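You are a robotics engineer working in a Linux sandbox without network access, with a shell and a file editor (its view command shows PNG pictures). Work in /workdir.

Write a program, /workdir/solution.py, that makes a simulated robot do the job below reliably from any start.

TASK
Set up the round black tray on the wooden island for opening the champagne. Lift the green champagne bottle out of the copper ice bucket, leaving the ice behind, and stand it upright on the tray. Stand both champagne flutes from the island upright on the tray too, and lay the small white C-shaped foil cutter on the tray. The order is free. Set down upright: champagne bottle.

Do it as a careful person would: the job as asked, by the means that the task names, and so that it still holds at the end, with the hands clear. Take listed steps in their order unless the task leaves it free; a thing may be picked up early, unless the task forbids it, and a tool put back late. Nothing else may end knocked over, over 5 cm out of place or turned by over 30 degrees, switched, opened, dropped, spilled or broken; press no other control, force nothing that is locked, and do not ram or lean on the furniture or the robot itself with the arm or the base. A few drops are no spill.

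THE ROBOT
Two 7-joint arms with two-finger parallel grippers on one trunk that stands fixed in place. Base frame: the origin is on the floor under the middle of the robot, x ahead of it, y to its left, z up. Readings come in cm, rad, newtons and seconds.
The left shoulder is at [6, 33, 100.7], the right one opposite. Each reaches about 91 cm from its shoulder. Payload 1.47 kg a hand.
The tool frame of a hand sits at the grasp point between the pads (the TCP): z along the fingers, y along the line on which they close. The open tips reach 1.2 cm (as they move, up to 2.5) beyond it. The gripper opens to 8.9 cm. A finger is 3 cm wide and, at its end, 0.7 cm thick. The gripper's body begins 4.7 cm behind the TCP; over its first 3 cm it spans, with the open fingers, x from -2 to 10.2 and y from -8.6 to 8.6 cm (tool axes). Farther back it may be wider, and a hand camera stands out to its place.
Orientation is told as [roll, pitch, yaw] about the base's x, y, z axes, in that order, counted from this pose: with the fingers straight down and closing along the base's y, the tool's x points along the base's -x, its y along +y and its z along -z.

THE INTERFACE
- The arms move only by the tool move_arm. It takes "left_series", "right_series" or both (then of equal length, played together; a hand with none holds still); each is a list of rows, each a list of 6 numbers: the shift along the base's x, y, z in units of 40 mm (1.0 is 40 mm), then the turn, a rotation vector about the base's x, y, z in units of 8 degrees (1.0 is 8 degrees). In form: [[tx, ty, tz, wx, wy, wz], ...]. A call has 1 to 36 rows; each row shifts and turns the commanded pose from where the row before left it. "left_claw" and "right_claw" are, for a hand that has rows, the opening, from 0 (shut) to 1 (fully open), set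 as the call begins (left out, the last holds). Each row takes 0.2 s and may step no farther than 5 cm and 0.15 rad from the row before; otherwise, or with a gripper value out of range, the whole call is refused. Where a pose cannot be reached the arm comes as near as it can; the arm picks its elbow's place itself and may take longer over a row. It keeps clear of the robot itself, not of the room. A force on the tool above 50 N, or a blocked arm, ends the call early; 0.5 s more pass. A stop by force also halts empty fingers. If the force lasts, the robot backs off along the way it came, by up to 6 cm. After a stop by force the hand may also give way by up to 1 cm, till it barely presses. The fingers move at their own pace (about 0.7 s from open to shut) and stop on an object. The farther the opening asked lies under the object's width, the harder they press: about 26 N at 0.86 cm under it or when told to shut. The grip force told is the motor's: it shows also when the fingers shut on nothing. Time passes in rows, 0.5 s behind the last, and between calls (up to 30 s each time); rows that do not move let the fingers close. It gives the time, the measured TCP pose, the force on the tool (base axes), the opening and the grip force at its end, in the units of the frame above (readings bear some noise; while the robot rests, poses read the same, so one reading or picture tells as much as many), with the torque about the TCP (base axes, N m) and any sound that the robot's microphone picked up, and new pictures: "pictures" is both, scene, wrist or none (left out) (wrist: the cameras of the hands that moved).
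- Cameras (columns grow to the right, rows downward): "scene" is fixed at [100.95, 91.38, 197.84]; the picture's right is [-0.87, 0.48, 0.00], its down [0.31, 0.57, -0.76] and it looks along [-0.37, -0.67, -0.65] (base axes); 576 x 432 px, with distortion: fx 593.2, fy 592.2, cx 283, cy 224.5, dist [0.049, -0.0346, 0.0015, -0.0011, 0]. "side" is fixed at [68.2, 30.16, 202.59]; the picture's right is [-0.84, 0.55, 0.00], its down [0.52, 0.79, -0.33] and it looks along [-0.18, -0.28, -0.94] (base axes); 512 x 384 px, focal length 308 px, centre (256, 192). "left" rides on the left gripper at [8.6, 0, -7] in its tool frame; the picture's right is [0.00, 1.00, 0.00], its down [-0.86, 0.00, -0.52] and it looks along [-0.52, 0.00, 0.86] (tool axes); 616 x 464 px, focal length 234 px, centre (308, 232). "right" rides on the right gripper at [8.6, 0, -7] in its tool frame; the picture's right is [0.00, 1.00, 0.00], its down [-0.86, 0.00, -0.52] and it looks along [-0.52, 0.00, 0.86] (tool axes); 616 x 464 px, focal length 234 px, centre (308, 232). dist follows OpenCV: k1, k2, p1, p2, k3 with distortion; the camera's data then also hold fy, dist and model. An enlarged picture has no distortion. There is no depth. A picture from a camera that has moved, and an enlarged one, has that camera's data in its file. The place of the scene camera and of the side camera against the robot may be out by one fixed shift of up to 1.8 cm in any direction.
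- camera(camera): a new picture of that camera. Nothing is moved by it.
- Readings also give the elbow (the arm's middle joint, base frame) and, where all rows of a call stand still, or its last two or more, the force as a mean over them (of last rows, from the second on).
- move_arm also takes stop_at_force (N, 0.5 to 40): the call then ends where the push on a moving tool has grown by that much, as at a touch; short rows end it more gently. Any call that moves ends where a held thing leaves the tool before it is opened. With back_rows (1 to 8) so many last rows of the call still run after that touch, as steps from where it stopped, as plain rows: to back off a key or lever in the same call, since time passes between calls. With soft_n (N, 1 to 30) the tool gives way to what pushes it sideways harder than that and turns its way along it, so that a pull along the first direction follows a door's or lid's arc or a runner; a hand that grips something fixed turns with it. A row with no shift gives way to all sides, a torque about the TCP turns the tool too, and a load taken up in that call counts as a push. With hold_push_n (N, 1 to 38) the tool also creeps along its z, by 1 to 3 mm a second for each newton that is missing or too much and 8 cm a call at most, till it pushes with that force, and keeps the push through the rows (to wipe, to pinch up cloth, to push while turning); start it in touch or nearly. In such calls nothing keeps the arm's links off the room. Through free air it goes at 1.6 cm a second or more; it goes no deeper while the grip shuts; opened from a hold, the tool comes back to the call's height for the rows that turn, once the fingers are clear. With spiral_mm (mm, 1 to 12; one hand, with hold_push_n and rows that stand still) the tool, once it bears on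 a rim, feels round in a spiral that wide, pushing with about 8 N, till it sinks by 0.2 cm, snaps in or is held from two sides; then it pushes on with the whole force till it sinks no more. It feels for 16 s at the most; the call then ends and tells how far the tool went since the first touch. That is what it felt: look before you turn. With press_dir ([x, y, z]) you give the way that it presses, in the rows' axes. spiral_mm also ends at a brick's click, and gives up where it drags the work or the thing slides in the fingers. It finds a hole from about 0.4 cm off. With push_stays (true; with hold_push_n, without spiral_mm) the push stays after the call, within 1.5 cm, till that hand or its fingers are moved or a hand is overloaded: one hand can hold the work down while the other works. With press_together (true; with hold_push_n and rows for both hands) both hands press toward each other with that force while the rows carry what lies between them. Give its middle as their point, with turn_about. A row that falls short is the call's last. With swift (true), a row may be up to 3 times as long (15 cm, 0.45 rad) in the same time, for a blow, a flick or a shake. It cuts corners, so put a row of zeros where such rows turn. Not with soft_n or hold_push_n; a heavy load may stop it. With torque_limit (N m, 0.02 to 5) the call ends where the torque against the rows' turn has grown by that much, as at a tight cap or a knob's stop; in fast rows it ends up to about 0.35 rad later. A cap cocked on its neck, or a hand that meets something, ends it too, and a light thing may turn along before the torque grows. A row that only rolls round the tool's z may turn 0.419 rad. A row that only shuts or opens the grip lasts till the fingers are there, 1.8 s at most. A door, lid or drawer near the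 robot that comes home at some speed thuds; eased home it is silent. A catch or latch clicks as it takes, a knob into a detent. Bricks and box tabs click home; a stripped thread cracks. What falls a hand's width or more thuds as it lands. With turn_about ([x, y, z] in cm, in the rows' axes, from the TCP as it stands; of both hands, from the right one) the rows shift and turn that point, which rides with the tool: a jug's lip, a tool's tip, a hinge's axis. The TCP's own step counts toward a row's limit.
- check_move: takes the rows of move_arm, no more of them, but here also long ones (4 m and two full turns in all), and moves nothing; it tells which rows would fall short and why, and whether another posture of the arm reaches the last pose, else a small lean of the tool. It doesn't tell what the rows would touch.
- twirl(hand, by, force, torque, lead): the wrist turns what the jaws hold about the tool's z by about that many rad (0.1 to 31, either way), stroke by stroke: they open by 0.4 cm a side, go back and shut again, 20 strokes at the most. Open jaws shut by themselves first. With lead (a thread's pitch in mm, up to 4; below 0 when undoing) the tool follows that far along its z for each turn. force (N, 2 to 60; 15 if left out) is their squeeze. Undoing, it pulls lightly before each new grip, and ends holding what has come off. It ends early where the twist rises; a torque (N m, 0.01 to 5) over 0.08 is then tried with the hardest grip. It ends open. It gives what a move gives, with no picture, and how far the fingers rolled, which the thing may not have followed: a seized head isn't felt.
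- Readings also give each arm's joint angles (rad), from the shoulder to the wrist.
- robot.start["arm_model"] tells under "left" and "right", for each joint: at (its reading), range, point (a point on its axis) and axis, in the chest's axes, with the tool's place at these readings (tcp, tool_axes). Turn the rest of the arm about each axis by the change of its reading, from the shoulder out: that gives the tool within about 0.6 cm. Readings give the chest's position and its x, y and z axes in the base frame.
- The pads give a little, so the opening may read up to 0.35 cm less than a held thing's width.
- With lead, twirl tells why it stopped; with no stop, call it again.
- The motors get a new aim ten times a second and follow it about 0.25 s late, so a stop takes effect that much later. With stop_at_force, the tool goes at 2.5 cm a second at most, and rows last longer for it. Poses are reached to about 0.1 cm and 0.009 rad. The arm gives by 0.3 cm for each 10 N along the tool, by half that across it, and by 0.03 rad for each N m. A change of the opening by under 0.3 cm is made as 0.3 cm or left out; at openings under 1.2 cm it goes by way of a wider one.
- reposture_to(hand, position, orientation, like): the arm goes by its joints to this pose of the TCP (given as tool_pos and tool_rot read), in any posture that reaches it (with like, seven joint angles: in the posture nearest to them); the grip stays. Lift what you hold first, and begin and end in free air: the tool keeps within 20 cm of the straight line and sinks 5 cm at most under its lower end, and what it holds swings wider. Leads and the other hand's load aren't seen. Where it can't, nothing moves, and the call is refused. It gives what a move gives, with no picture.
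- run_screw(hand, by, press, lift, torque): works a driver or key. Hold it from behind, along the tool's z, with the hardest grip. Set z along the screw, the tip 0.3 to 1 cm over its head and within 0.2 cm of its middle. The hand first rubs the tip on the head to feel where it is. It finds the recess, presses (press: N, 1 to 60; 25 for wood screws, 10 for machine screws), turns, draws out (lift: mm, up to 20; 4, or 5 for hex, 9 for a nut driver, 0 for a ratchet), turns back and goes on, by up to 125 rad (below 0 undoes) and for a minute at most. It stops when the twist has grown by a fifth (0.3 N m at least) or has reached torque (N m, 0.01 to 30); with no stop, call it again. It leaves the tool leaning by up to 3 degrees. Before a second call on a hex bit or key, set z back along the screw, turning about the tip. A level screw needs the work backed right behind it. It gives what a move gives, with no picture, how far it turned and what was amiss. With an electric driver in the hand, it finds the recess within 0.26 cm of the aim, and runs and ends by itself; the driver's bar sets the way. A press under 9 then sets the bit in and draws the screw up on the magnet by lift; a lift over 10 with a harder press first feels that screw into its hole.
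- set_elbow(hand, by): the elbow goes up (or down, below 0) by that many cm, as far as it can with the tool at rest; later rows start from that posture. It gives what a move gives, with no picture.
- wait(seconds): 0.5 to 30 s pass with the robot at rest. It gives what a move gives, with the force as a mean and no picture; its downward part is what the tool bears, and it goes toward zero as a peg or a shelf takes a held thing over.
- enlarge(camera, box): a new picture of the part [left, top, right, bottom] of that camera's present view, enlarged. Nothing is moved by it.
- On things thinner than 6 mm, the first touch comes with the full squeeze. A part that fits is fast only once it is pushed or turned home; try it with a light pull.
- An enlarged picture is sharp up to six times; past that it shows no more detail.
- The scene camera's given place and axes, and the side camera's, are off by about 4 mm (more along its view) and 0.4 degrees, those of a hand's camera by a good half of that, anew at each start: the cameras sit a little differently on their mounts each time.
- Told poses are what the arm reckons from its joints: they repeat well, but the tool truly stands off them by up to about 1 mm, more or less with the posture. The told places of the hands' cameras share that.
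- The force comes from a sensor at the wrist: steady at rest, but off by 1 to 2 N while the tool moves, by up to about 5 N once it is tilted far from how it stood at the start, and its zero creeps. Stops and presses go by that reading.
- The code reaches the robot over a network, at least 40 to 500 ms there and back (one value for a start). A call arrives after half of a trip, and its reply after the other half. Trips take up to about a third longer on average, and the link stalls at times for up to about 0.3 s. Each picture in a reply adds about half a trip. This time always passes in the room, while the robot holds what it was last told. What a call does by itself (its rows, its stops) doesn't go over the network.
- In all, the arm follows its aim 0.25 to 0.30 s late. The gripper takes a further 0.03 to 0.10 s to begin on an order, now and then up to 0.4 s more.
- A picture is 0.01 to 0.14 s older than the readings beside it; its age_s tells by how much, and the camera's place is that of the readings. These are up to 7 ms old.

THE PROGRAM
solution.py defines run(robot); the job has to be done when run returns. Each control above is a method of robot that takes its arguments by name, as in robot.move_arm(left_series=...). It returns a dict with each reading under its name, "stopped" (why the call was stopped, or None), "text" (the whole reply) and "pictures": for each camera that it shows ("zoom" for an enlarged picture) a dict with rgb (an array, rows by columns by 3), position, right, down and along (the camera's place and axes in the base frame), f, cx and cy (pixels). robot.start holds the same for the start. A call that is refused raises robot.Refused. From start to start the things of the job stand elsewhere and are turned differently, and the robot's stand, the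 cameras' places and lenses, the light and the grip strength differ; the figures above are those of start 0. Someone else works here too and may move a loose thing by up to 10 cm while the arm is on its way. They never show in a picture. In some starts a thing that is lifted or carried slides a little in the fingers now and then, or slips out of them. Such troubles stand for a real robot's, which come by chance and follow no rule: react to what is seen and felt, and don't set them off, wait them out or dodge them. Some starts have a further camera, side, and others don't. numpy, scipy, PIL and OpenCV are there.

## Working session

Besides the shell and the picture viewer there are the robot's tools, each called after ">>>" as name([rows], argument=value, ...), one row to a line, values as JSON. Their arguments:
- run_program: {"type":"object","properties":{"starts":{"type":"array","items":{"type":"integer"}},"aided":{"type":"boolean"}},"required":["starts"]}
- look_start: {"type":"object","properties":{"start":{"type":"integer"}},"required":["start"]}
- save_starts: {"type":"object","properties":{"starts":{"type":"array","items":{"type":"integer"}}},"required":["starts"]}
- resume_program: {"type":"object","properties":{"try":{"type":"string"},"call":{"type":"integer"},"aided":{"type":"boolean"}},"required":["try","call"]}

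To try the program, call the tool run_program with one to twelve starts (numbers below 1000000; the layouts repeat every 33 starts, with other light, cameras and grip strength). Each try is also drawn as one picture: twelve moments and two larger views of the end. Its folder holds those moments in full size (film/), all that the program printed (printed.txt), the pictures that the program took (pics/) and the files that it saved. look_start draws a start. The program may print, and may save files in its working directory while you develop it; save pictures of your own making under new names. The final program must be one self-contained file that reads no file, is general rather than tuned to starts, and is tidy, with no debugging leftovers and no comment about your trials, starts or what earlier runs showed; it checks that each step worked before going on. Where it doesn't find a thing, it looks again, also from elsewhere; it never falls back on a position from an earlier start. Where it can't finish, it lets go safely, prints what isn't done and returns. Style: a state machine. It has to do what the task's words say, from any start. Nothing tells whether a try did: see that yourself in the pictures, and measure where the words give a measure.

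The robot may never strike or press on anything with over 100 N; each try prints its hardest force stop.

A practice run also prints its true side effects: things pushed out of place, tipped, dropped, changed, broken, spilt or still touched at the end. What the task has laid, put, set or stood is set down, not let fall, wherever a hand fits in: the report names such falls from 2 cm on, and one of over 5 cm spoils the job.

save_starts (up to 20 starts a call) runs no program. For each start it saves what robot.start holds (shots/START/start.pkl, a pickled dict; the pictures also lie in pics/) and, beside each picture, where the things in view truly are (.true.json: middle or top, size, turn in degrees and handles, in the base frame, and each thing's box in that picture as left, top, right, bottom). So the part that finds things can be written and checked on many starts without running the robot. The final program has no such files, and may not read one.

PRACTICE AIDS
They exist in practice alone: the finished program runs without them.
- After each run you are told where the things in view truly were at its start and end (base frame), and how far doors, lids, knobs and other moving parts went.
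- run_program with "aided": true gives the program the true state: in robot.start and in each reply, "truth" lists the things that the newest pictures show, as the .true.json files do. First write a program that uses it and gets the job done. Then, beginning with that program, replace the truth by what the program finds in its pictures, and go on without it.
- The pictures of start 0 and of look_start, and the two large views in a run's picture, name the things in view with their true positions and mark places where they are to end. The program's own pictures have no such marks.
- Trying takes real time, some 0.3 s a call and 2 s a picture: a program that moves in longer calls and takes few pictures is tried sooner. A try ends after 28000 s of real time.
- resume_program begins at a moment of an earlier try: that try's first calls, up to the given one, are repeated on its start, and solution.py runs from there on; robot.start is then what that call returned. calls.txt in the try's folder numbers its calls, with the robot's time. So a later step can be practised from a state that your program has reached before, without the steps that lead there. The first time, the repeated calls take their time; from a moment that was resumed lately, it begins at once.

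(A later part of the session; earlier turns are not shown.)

```bash
cd /workdir; grep -n "STATE\|NOTE\|HANGS\|t=" runs/025_start21/debug.txt | head -150; ls runs/025_start21
```

```text
3:STATE unfold
4:    t=2.6 l p=[32.78, 30.37, 130.96] F=[-0.1, 0.1, -0.2] gap=8.87 g=0.1 q=[ 0.85 -0.4  -0.42  1.31 -0.19  2.19 -2.79] el=[  3.  40. 130.] 
5:    t=2.6 r p=[32.86, -30.32, 131.0] F=[0.1, 0.1, 0.1] gap=8.87 g=0.1 q=[ 0.86 -0.39 -0.43  1.3  -0.2   2.19 -2.79] el=[  3. -40. 130.] 
6:STATE survey
7:    t=8.4 l p=[32.86, 30.31, 131.0] F=[0.0, -0.1, -0.4] gap=8.87 g=0.0 q=[ 0.16 -0.33 -0.04  1.31 -0.01  2.17  0.01] el=[  2.  34. 130.] 
8:    t=8.4 r p=[32.87, -30.24, 131.0] F=[0.0, 0.0, 0.2] gap=8.87 g=0.0 q=[ 0.17 -0.33 -0.04  1.31 -0.01  2.17  0.02] el=[  2. -34. 130.] 
11:    t=11.6 l p=[44.87, 36.16, 135.96] F=[0.2, -0.3, 0.4] gap=8.87 g=0.1 q=[ 0.11 -0.6  -0.09  1.77 -0.13  1.21  0.09] el=[ -6.  35. 128.] 
12:    t=11.6 r p=[32.29, -47.37, 138.06] F=[-1.5, -0.2, -0.4] gap=8.87 g=0.2 q=[-0.05 -0.89 -0.11  1.88 -0.36  1.31  0.28] el=[-13. -33. 123.] 
15:    t=14.1 l p=[36.36, 26.87, 138.03] F=[0.3, -0.3, 0.2] gap=8.87 g=0.0 q=[ 0.24 -0.92 -0.01  2.   -0.03  1.1   0.03] el=[-14.  38. 123.] 
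16:    t=14.1 r p=[37.87, -29.76, 137.98] F=[-0.5, -0.5, 1.0] gap=8.87 g=0.0 q=[ 0.28 -0.9  -0.06  1.99 -0.16  1.09  0.13] el=[-13. -39. 123.] 
20:  NOTE survey | tray [73.91  0.1  88.15  0.  ] err [-0.09  0.1   0.15 -0.    0.  ]
22:  NOTE survey | bottle [ 62.15 -38.85  96.8    0.  ] err [ 0.05  0.15 -0.2  -0.    0.  ]
24:  NOTE survey | flute [73.3  36.3  88.15  0.  ] err [-0.1   0.    0.15 -0.    0.  ]
25:  NOTE survey | flute [60.85 34.55 88.15  0.  ] err [ 0.05 -0.15  0.15 -0.    0.  ]
27:  NOTE survey | foil cutter [52.59 22.75 88.15 -1.39] err [ 0.38 -0.04  0.15  0.    0.  ]
28:    t=21.0 l p=[36.36, 26.86, 138.0] F=[-0.1, -0.3, 0.3] gap=8.87 g=0.1 q=[ 0.24 -0.93 -0.01  2.   -0.04  1.09  0.03] el=[-14.  38. 122.] 
29:    t=21.0 r p=[37.86, -29.78, 137.96] F=[-0.4, -0.6, 1.1] gap=8.87 g=0.0 q=[ 0.28 -0.9  -0.06  1.99 -0.16  1.08  0.12] el=[-13. -39. 123.] 
30:STATE choose
31:STATE bottle approach
34:    t=23.9 r p=[34.7, -28.34, 136.8] F=[-2.2, -0.4, -0.3] gap=8.87 g=0.0 q=[-0.18 -1.08  0.35  2.16 -0.36  1.02  0.67] el=[-17. -27. 119.] 
36:    t=26.2 r p=[31.5, -26.68, 135.78] F=[-4.8, -0.6, -1.2] gap=8.87 g=0.0 q=[-0.62 -1.21  0.71  2.06 -0.48  1.29  1.01] el=[-13. -15. 115.] 
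38:    t=28.7 r p=[34.42, -25.29, 134.27] F=[-6.5, -0.7, -1.8] gap=8.87 g=0.1 q=[-0.75 -1.03  0.97  1.95 -0.73  1.52  1.31] el=[ -8. -14. 118.] 
40:    t=31.1 r p=[50.11, -24.02, 132.13] F=[-5.0, -0.5, -1.1] gap=8.87 g=0.0 q=[-0.8  -0.81  0.99  1.99 -0.84  0.99  1.46] el=[ -4. -16. 123.] 
42:    t=33.6 r p=[57.23, -33.21, 124.62] F=[-5.2, -0.4, -0.7] gap=8.87 g=0.2 q=[-1.04 -0.76  1.02  2.18 -1.1   0.6   1.77] el=[  1. -15. 124.] 
44:STATE bottle close_in
47:  NOTE bottle close_in | bottle [ 62.25 -39.03  96.8    0.  ] err [ 0.15 -0.03 -0.2  -0.    0.  ]
48:    t=35.3 r p=[59.43, -35.8, 123.41] F=[-5.0, -0.5, -0.9] gap=8.87 g=0.0 q=[-1.17 -0.73  1.07  2.15 -1.18  0.53  1.85] el=[  3. -15. 124.] 
51:  NOTE bottle close_in | bottle [ 62.25 -39.08  96.8    0.  ] err [ 0.15 -0.08 -0.2  -0.    0.  ]
52:    t=36.9 r p=[61.53, -38.17, 122.26] F=[-5.1, -0.6, -0.8] gap=8.87 g=0.0 q=[-1.3  -0.7   1.14  2.12 -1.25  0.48  1.93] el=[  6. -15. 125.] 
55:  NOTE bottle close_in | bottle [ 62.2  -39.03  96.8    0.  ] err [ 0.1  -0.03 -0.2  -0.    0.  ]
56:    t=38.9 r p=[64.14, -41.32, 120.58] F=[-5.4, 0.0, -0.1] gap=8.87 g=0.0 q=[-1.5  -0.69  1.25  2.06 -1.35  0.41  2.04] el=[ 10. -15. 124.] 
57:STATE bottle grasp
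58:    t=40.7 r p=[64.12, -41.31, 120.6] F=[-5.1, -0.3, -0.4] gap=2.99 g=27.7 q=[-1.5  -0.69  1.25  2.06 -1.35  0.41  2.05] el=[ 10. -15. 124.] 
59:STATE bottle lift
60:    t=43.5 r p=[64.15, -41.38, 121.99] F=[-5.5, -0.6, -13.4] gap=3.03 g=28.3 q=[-1.5  -0.68  1.24  2.04 -1.35  0.42  2.02] el=[ 10. -16. 124.] ['stopped in row 6 (right hand): the held thing left the tool; the commanded pose is now the measured one']
62:  HANGS bottle True slide 0.00 err [-0.02  0.16 -0.11 -0.    1.  ]
63:    t=47.1 r p=[64.16, -41.28, 138.8] F=[-5.1, -0.6, -1.1] gap=0.0 g=22.7 q=[-1.37 -0.4   1.15  1.67 -1.09  0.63  1.44] el=[  9. -23. 129.] ['heard: pop, thud']
65:  HANGS bottle False slide 0.00 err [-0.72  1.45 18.   -0.    0.  ]
66:STATE bottle put_back
67:STATE bottle release
68:    t=49.0 r p=[64.15, -41.29, 138.77] F=[-5.1, -0.6, -0.9] gap=8.87 g=0.0 q=[-1.37 -0.41  1.15  1.67 -1.1   0.62  1.44] el=[  9. -23. 129.] ['heard: thud']
69:    t=51.2 r p=[57.23, -33.26, 142.81] F=[-5.1, -0.4, -1.0] gap=8.87 g=0.1 q=[-1.04 -0.56  0.93  1.71 -0.9   0.78  1.28] el=[  3. -20. 127.] 
72:  NOTE bottle release | bottle [ 62.58 -39.97  97.81   0.  ] err [-0.52  0.73  0.81 -0.    0.  ]
73:STATE bottle choose
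74:STATE bottle approach
77:    t=54.0 r p=[57.64, -42.24, 143.74] F=[-2.3, -0.3, 0.2] gap=8.87 g=0.0 q=[-0.32 -0.36  0.14  1.74 -0.26  0.52  0.32] el=[  1. -31. 130.] 
79:    t=56.2 r p=[52.13, -40.73, 140.17] F=[-3.4, -0.8, 1.1] gap=8.87 g=0.1 q=[-0.12 -0.62 -0.06  2.26 -0.15 -0.07  0.12] el=[ -7. -32. 128.] 
81:    t=58.4 r p=[55.22, -39.08, 125.53] F=[-3.4, -0.7, 1.3] gap=8.87 g=0.0 q=[-0.24 -0.46  0.07  2.58 -0.1  -0.55  0.12] el=[ -2. -31. 129.] 
83:STATE bottle close_in
86:  NOTE bottle close_in | bottle [ 63.71 -40.74  96.5    0.  ] err [ 0.61 -0.04 -0.5  -0.    0.  ]
87:    t=60.3 r p=[59.47, -40.19, 123.16] F=[-3.1, -0.6, 1.1] gap=8.87 g=0.1 q=[-0.26 -0.27  0.09  2.49 -0.08 -0.66  0.09] el=[  4. -32. 130.] 
90:  NOTE bottle close_in | bottle [ 63.58 -40.74  96.63   0.  ] err [ 0.48 -0.04 -0.37 -0.    0.  ]
91:    t=62.0 r p=[62.47, -40.61, 122.0] F=[-3.4, -0.5, 1.2] gap=8.87 g=0.0 q=[-0.27 -0.14  0.1   2.41 -0.07 -0.7   0.07] el=[  7. -33. 130.] 
94:  NOTE bottle close_in | bottle [ 63.71 -40.74  96.63   0.  ] err [ 0.61 -0.04 -0.37 -0.    0.  ]
95:    t=63.9 r p=[66.69, -41.1, 120.48] F=[-4.4, -1.0, 2.6] gap=8.87 g=0.0 q=[-0.26  0.02  0.12  2.28 -0.04 -0.72  0.03] el=[ 12. -34. 130.] 
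96:STATE bottle grasp
97:    t=65.7 r p=[66.65, -41.22, 120.37] F=[-4.8, -1.5, 1.0] gap=3.13 g=26.6 q=[-0.26  0.02  0.11  2.28 -0.05 -0.72  0.04] el=[ 12. -34. 130.] 
98:STATE bottle lift
99:    t=68.3 r p=[66.64, -41.12, 122.41] F=[-3.2, -0.6, -11.8] gap=3.16 g=25.7 q=[-0.26 -0.01  0.12  2.25 -0.03 -0.68  0.02] el=[ 11. -34. 130.] 
101:  HANGS bottle True slide 0.00 err [ 0.06 -0.08 -0.39 -0.    1.  ]
102:    t=72.4 r p=[66.69, -41.17, 138.55] F=[-2.9, -0.4, -11.8] gap=3.16 g=26.5 q=[ 0.03 -0.13 -0.22  1.89 -0.37 -0.21  0.33] el=[  7. -34. 130.] 
104:  HANGS bottle True slide 0.00 err [ 0.11  0.04 -0.35 -0.    1.  ]
105:STATE bottle carry
109:    t=76.4 r p=[61.09, -35.06, 138.35] F=[-2.6, -0.8, -11.6] gap=3.16 g=25.9 q=[-0.38 -0.35  0.22  2.09 -0.38 -0.2   0.45] el=[  2. -30. 130.] 
111:  HANGS bottle True slide 0.00 err [ 0.1  -0.09 -0.35 -0.    1.  ]
112:    t=78.6 r p=[55.51, -28.48, 138.53] F=[-3.1, -0.8, -11.6] gap=3.16 g=26.4 q=[-0.41 -0.58  0.34  2.23 -0.34 -0.12  0.52] el=[ -4. -27. 128.] 
114:  HANGS bottle True slide 0.00 err [ 0.12 -0.05 -0.37 -0.    1.  ]
115:    t=80.6 r p=[54.31, -22.06, 138.49] F=[-2.6, -0.6, -11.1] gap=3.16 g=26.3 q=[-0.24 -0.58  0.31  2.23 -0.33 -0.12  0.5 ] el=[ -5. -29. 128.] 
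117:  HANGS bottle True slide 0.00 err [ 0.12 -0.03 -0.31 -0.    1.  ]
118:    t=83.5 r p=[59.06, -15.28, 138.46] F=[-2.4, -0.8, -10.6] gap=3.16 g=25.9 q=[ 0.25 -0.3  -0.01  2.07 -0.36 -0.2   0.35] el=[  2. -34. 130.] 
120:  HANGS bottle True slide 0.00 err [ 0.1  -0.03 -0.34 -0.    1.  ]
121:    t=85.9 r p=[66.93, -12.13, 138.46] F=[-2.4, -1.1, -10.6] gap=3.16 g=26.0 q=[ 0.18 -0.02  0.08  1.78 -0.34 -0.2   0.33] el=[ 11. -32. 130.] 
123:  HANGS bottle True slide 0.00 err [ 0.08  0.09 -0.34 -0.    1.  ]
124:    t=88.5 r p=[74.54, -8.31, 138.3] F=[-2.4, -0.9, -10.4] gap=3.16 g=25.7 q=[ 0.49  0.29 -0.12  1.4   0.31 -0.12 -0.27] el=[ 18. -27. 127.] 
126:  HANGS bottle True slide 0.00 err [ 0.09  0.01 -0.4  -0.    1.  ]
128:STATE bottle set_down
129:    t=92.9 r p=[74.51, -8.43, 116.39] F=[-2.0, -0.8, -10.5] gap=3.16 g=26.1 q=[ 0.04  0.46  0.42  1.84  0.13 -0.72 -0.28] el=[ 23. -30. 125.] 
130:    t=97.6 r p=[74.46, -8.54, 111.82] F=[-2.0, -1.2, -4.5] gap=3.16 g=26.0 q=[ 0.05  0.54  0.41  1.87  0.09 -0.83 -0.27] el=[ 25. -30. 123.] ["stopped in row 21 (right hand): the force on the tool changed by as much as was asked; the commanded pose now lies on the row's line, as far along as "]
131:    t=98.8 r p=[74.51, -8.5, 111.83] F=[-2.9, -1.3, -2.2] gap=3.16 g=25.8 q=[ 0.05  0.54  0.41  1.87  0.1  -0.82 -0.27] el=[ 25. -30. 123.] 
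132:    t=100.0 r p=[74.46, -8.55, 111.82] F=[-2.7, -1.6, 3.6] gap=3.16 g=26.2 q=[ 0.05  0.54  0.41  1.87  0.09 -0.83 -0.27] el=[ 25. -30. 123.] 
133:STATE bottle release
134:    t=102.3 r p=[74.38, -8.57, 111.84] F=[-4.2, -1.9, 2.1] gap=8.87 g=0.1 q=[ 0.05  0.54  0.41  1.87  0.09 -0.83 -0.27] el=[ 25. -30. 123.] 
135:    t=105.3 r p=[64.7, -11.91, 115.1] F=[-2.4, -0.8, 2.6] gap=8.87 g=0.0 q=[-0.05  0.18  0.44  2.29  0.07 -0.89 -0.12] el=[ 16. -31. 129.] 
138:  NOTE bottle release | bottle [72.16 -9.26 88.13  0.46] err [ 0.36  0.14 -0.27 -0.    0.  ]
139:STATE bottle choose
141:    t=109.7 r p=[37.81, -29.78, 138.05] F=[-0.3, -0.2, 1.1] gap=8.87 g=0.0 q=[-0.09 -0.9   0.06  1.99  0.18  1.08 -0.14] el=[-14. -31. 123.] 
145:STATE cutter approach
147:    t=111.7 l p=[36.39, 26.86, 138.01] F=[0.1, -0.2, 0.2] gap=3.23 g=0.1 q=[ 0.24 -0.92 -0.01  2.   -0.04  1.09  0.03] el=[-14.  38. 123.] 
149:    t=114.3 l p=[36.19, 22.45, 137.25] F=[-0.1, 0.0, 0.1] gap=3.23 g=0.0 q=[-0.13 -0.81  0.38  1.8  -0.15  1.33  0.53] el=[-11.  29. 124.] 
151:    t=116.3 l p=[39.84, 18.99, 128.44] F=[-0.1, -0.2, 0.4] gap=3.23 g=0.1 q=[ 0.02 -0.69  0.3   1.93 -0.01  1.28  0.34] el=[ -9.  32. 126.] 
153:    t=118.6 l p=[44.27, 15.69, 118.2] F=[-0.2, 0.4, 0.0] gap=3.23 g=0.1 q=[ 0.18 -0.43  0.18  1.95  0.1   1.28 -0.07] el=[ -2.  34. 129.] 
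155:    t=121.0 l p=[47.68, 17.31, 109.84] F=[0.2, 0.1, -0.2] gap=3.23 g=0.0 q=[ 0.23 -0.21  0.08  1.93  0.1   1.31 -0.61] el=[  5.  33. 130.] 
157:    t=123.3 l p=[50.53, 21.8, 102.65] F=[-0.1, 0.4, -0.1] gap=3.23 g=0.0 q=[ 0.23 -0.07  0.02  1.94  0.    1.26 -1.15] el=[  9.  32. 130.] 
159:STATE cutter close_in
162:  NOTE cutter close_in | foil cutter [52.22 22.87 87.93 -1.36] err [ 0.01  0.09 -0.07  0.03  0.  ]
163:    t=125.4 l p=[50.23, 21.83, 98.83] F=[0.3, 0.5, -0.2] gap=3.23 g=0.1 q=[ 0.23 -0.06  0.02  2.04  0.    1.15 -1.11] el=[  9.  32. 130.] 
166:  NOTE cutter close_in | foil cutter [52.22 22.92 87.87 -1.36] err [ 0.01  0.14 -0.13  0.03  0.  ]
167:    t=127.3 l p=[50.1, 21.89, 95.16] F=[0.6, 0.3, 0.0] gap=3.23 g=0.1 q=[ 0.22 -0.03  0.02  2.12  0.    1.05 -1.12] el=[ 10.  32. 130.] 
170:  NOTE cutter close_in | foil cutter [52.22 22.97 87.82 -1.38] err [ 0.01  0.19 -0.18  0.01  0.  ]
171:    t=129.0 l p=[50.27, 21.94, 93.33] F=[0.4, 0.6, -0.1] gap=3.23 g=0.1 q=[ 0.22 -0.01  0.02  2.15  0.    1.   -1.14] el=[ 11.  32. 130.] 
172:STATE cutter grasp
173:    t=132.3 l p=[50.29, 21.97, 90.46] F=[-0.1, 0.1, 0.8] gap=3.23 g=0.1 q=[ 0.22  0.03  0.02  2.2  -0.    0.92 -1.14] el=[ 12.  31. 130.] ["stopped in row 14 (left hand): the force on the tool changed by as much as was asked; the commanded pose now lies on the row's line, as far along as t"]
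174:    t=133.5 l p=[50.21, 21.94, 90.67] F=[0.2, 0.4, -0.1] gap=3.23 g=0.1 q=[ 0.22  0.02  0.02  2.2  -0.    0.92 -1.14] el=[ 12.  32. 130.] 
175:    t=135.1 l p=[50.21, 21.93, 90.65] F=[0.2, 0.3, 0.1] gap=1.22 g=28.0 q=[ 0.22  0.02  0.02  2.2  -0.    0.92 -1.14] el=[ 12.  32. 130.] 
176:STATE cutter lift
177:    t=136.9 l p=[50.18, 21.94, 92.71] F=[0.7, 0.5, -0.9] gap=1.22 g=27.9 q=[ 0.22 -0.    0.02  2.17  0.    0.98 -1.14] el=[ 11.  32. 130.] 
179:  HANGS foil cutter True slide 0.00 err [ 0.02  0.06 -0.04  0.01  1.  ]
180:    t=138.5 l p=[50.27, 21.95, 94.64] F=[0.1, 0.3, -0.6] gap=1.22 g=28.1 q=[ 0.22 -0.02  0.02  2.12  0.    1.05 -1.14] el=[ 11.  32. 130.] 
182:  HANGS foil cutter True slide 0.00 err [ 0.01  0.07 -0.11  0.01  0.  ]
183:STATE cutter carry
187:    t=141.3 l p=[54.07, 15.49, 94.64] F=[0.1, 0.5, -0.1] gap=1.22 g=28.4 q=[ 0.27  0.16  0.08  1.91 -0.02  1.08 -1.25] el=[ 15.  30. 129.] 
189:  HANGS foil cutter True slide 0.00 err [ 0.02  0.12 -0.11  0.01  0.  ]
190:    t=143.3 l p=[57.98, 8.93, 94.67] F=[0.3, 0.5, -0.5] gap=1.22 g=28.2 q=[ 0.32  0.36  0.14  1.63 -0.05  1.15 -1.39] el=[ 20.  28. 126.] 
192:  HANGS foil cutter True slide 0.00 err [ 0.05  0.08 -0.08  0.01  0.  ]
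193:    t=145.3 l p=[61.79, 2.48, 94.65] F=[0.3, 0.6, -0.4] gap=1.22 g=28.1 q=[ 0.38  0.61  0.18  1.26 -0.11  1.28 -1.53] el=[ 25.  24. 122.] 
195:  HANGS foil cutter True slide 0.00 err [ 0.07  0.09 -0.1   0.    0.  ]
197:STATE cutter set_down
198:    t=149.4 l p=[61.85, 2.54, 91.07] F=[-0.1, 0.5, 0.4] gap=1.22 g=27.2 q=[ 0.37  0.63  0.18  1.33 -0.12  1.19 -1.52] el=[ 26.  24. 121.] ["stopped in row 16 (left hand): the force on the tool changed by as much as was asked; the commanded pose now lies on the row's line, as far along as t"]
199:STATE cutter release
200:    t=151.1 l p=[61.85, 2.54, 91.07] F=[0.0, 0.2, -0.2] gap=3.16 g=0.0 q=[ 0.37  0.63  0.18  1.33 -0.12  1.19 -1.52] el=[ 26.  24. 121.] 
201:    t=153.5 l p=[61.75, 2.49, 103.06] F=[0.1, 0.3, -0.3] gap=3.16 g=0.0 q=[ 0.39  0.63  0.2   0.99 -0.12  1.53 -1.54] el=[ 25.  24. 121.] 
204:  NOTE cutter release | foil cutter [64.13  2.04 88.38 -2.09] err [ 0.1   0.2  -0.02  0.02  0.  ]
205:STATE cutter choose
208:STATE flute approach
210:    t=155.8 l p=[61.75, 2.51, 103.02] F=[0.0, 0.6, -0.4] gap=8.87 g=0.1 q=[ 0.39  0.63  0.2   0.99 -0.12  1.53 -1.54] el=[ 25.  24. 121.] 
212:    t=158.4 l p=[56.33, 13.44, 108.27] F=[0.1, 0.3, -0.7] gap=8.87 g=0.0 q=[ 0.26  0.22  0.13  1.45 -0.02  1.48 -1.3 ] el=[ 17.  30. 128.] 
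214:    t=160.7 l p=[52.63, 20.28, 113.44] F=[0.1, 0.3, 0.0] gap=8.87 g=0.0 q=[ 0.15 -0.04  0.04  1.64  0.16  1.46 -1.04] el=[ 10.  32. 130.] 
216:    t=162.9 l p=[49.38, 25.79, 118.54] F=[0.6, -0.1, 0.1] gap=8.87 g=0.1 q=[ 0.06 -0.35 -0.02  1.89  0.26  1.29 -0.73] el=[  1.  33. 130.] 
218:    t=165.2 l p=[49.59, 30.6, 121.02] F=[-0.2, -0.1, 0.2] gap=8.87 g=0.0 q=[-0.05 -0.59  0.01  2.17  0.29  0.91 -0.45] el=[ -6.  32. 128.] 
220:    t=167.5 l p=[54.94, 34.4, 119.73] F=[0.0, -0.3, 0.6] gap=8.87 g=0.1 q=[-0.17 -0.57  0.16  2.48  0.36  0.11 -0.27] el=[ -5.  30. 128.] 
222:STATE flute close_in
225:  NOTE flute close_in | flute [60.8  34.47 88.25  0.  ] err [-0.   -0.23  0.25 -0.    0.  ]
226:    t=169.5 l p=[56.52, 34.32, 117.88] F=[0.2, 0.1, 0.6] gap=8.87 g=0.1 q=[-0.14 -0.5   0.16  2.48  0.36  0.03 -0.28] el=[ -3.  31. 129.] 
229:  NOTE flute close_in | flute [60.85 34.47 88.2   0.  ] err [ 0.05 -0.23  0.2  -0.    0.  ]
230:    t=171.2 l p=[58.17, 34.36, 116.0] F=[0.1, -0.1, 0.5] gap=8.87 g=0.1 q=[-0.11 -0.41  0.14  2.48  0.37 -0.05 -0.3 ] el=[ -1.  31. 130.] 
233:  NOTE flute close_in | flute [60.85 34.47 88.15  0.  ] err [ 0.05 -0.23  0.15 -0.    0.  ]
234:    t=172.9 l p=[60.45, 34.48, 113.39] F=[0.1, 0.2, 0.5] gap=8.87 g=0.0 q=[-0.03 -0.3   0.08  2.46  0.38 -0.15 -0.32] el=[  2.  32. 130.] 
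235:STATE flute grasp
236:    t=174.5 l p=[60.4, 34.51, 113.38] F=[0.2, 0.4, 0.8] gap=5.61 g=27.6 q=[-0.03 -0.3   0.08  2.46  0.38 -0.15 -0.32] el=[  2.  32. 130.] 
239:STATE flute lift
240:    t=176.7 l p=[60.44, 34.46, 115.38] F=[0.0, -0.1, -1.2] gap=5.61 g=28.0 q=[-0.1  -0.33  0.13  2.42  0.36 -0.07 -0.3 ] el=[  2.  32. 130.] 
243:  HANGS flute True slide -0.05 err [ 0.09 -0.03  0.05 -0.    0.  ]
244:    t=178.2 l p=[60.41, 34.53, 118.31] F=[-0.1, -0.2, -1.6] gap=5.61 g=28.0 q=[-0.17 -0.36  0.17  2.36  0.33  0.02 -0.27] el=[  1.  31. 130.] 
247:  HANGS flute True slide -0.02 err [ 0.06 -0.06  0.04 -0.    0.  ]
248:STATE flute carry
252:    t=181.3 l p=[64.45, 27.28, 118.33] F=[0.0, -0.4, -1.2] gap=5.61 g=28.0 q=[-0.1  -0.21  0.23  2.23  0.32 -0.   -0.26] el=[  5.  32. 130.] 
255:  HANGS flute True slide 0.03 err [-0.   -0.17  0.01 -0.    1.  ]
256:    t=183.6 l p=[68.47, 20.1, 118.4] F=[0.3, 0.2, -1.2] gap=5.61 g=28.0 q=[-0.06 -0.04  0.29  2.05  0.26  0.01 -0.25] el=[ 10.  32. 130.] 
259:  HANGS flute True slide -0.03 err [ 0.01 -0.    0.04 -0.    0.  ]
260:    t=185.8 l p=[72.53, 12.77, 118.35] F=[0.3, 0.2, -1.2] gap=5.61 g=28.1 q=[ 0.    0.15  0.33  1.83  0.22  0.05 -0.28] el=[ 15.  31. 129.] 
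calls.txt
debug.txt
film
film.png
log.pkl
pics
printed.txt
solution.py
```

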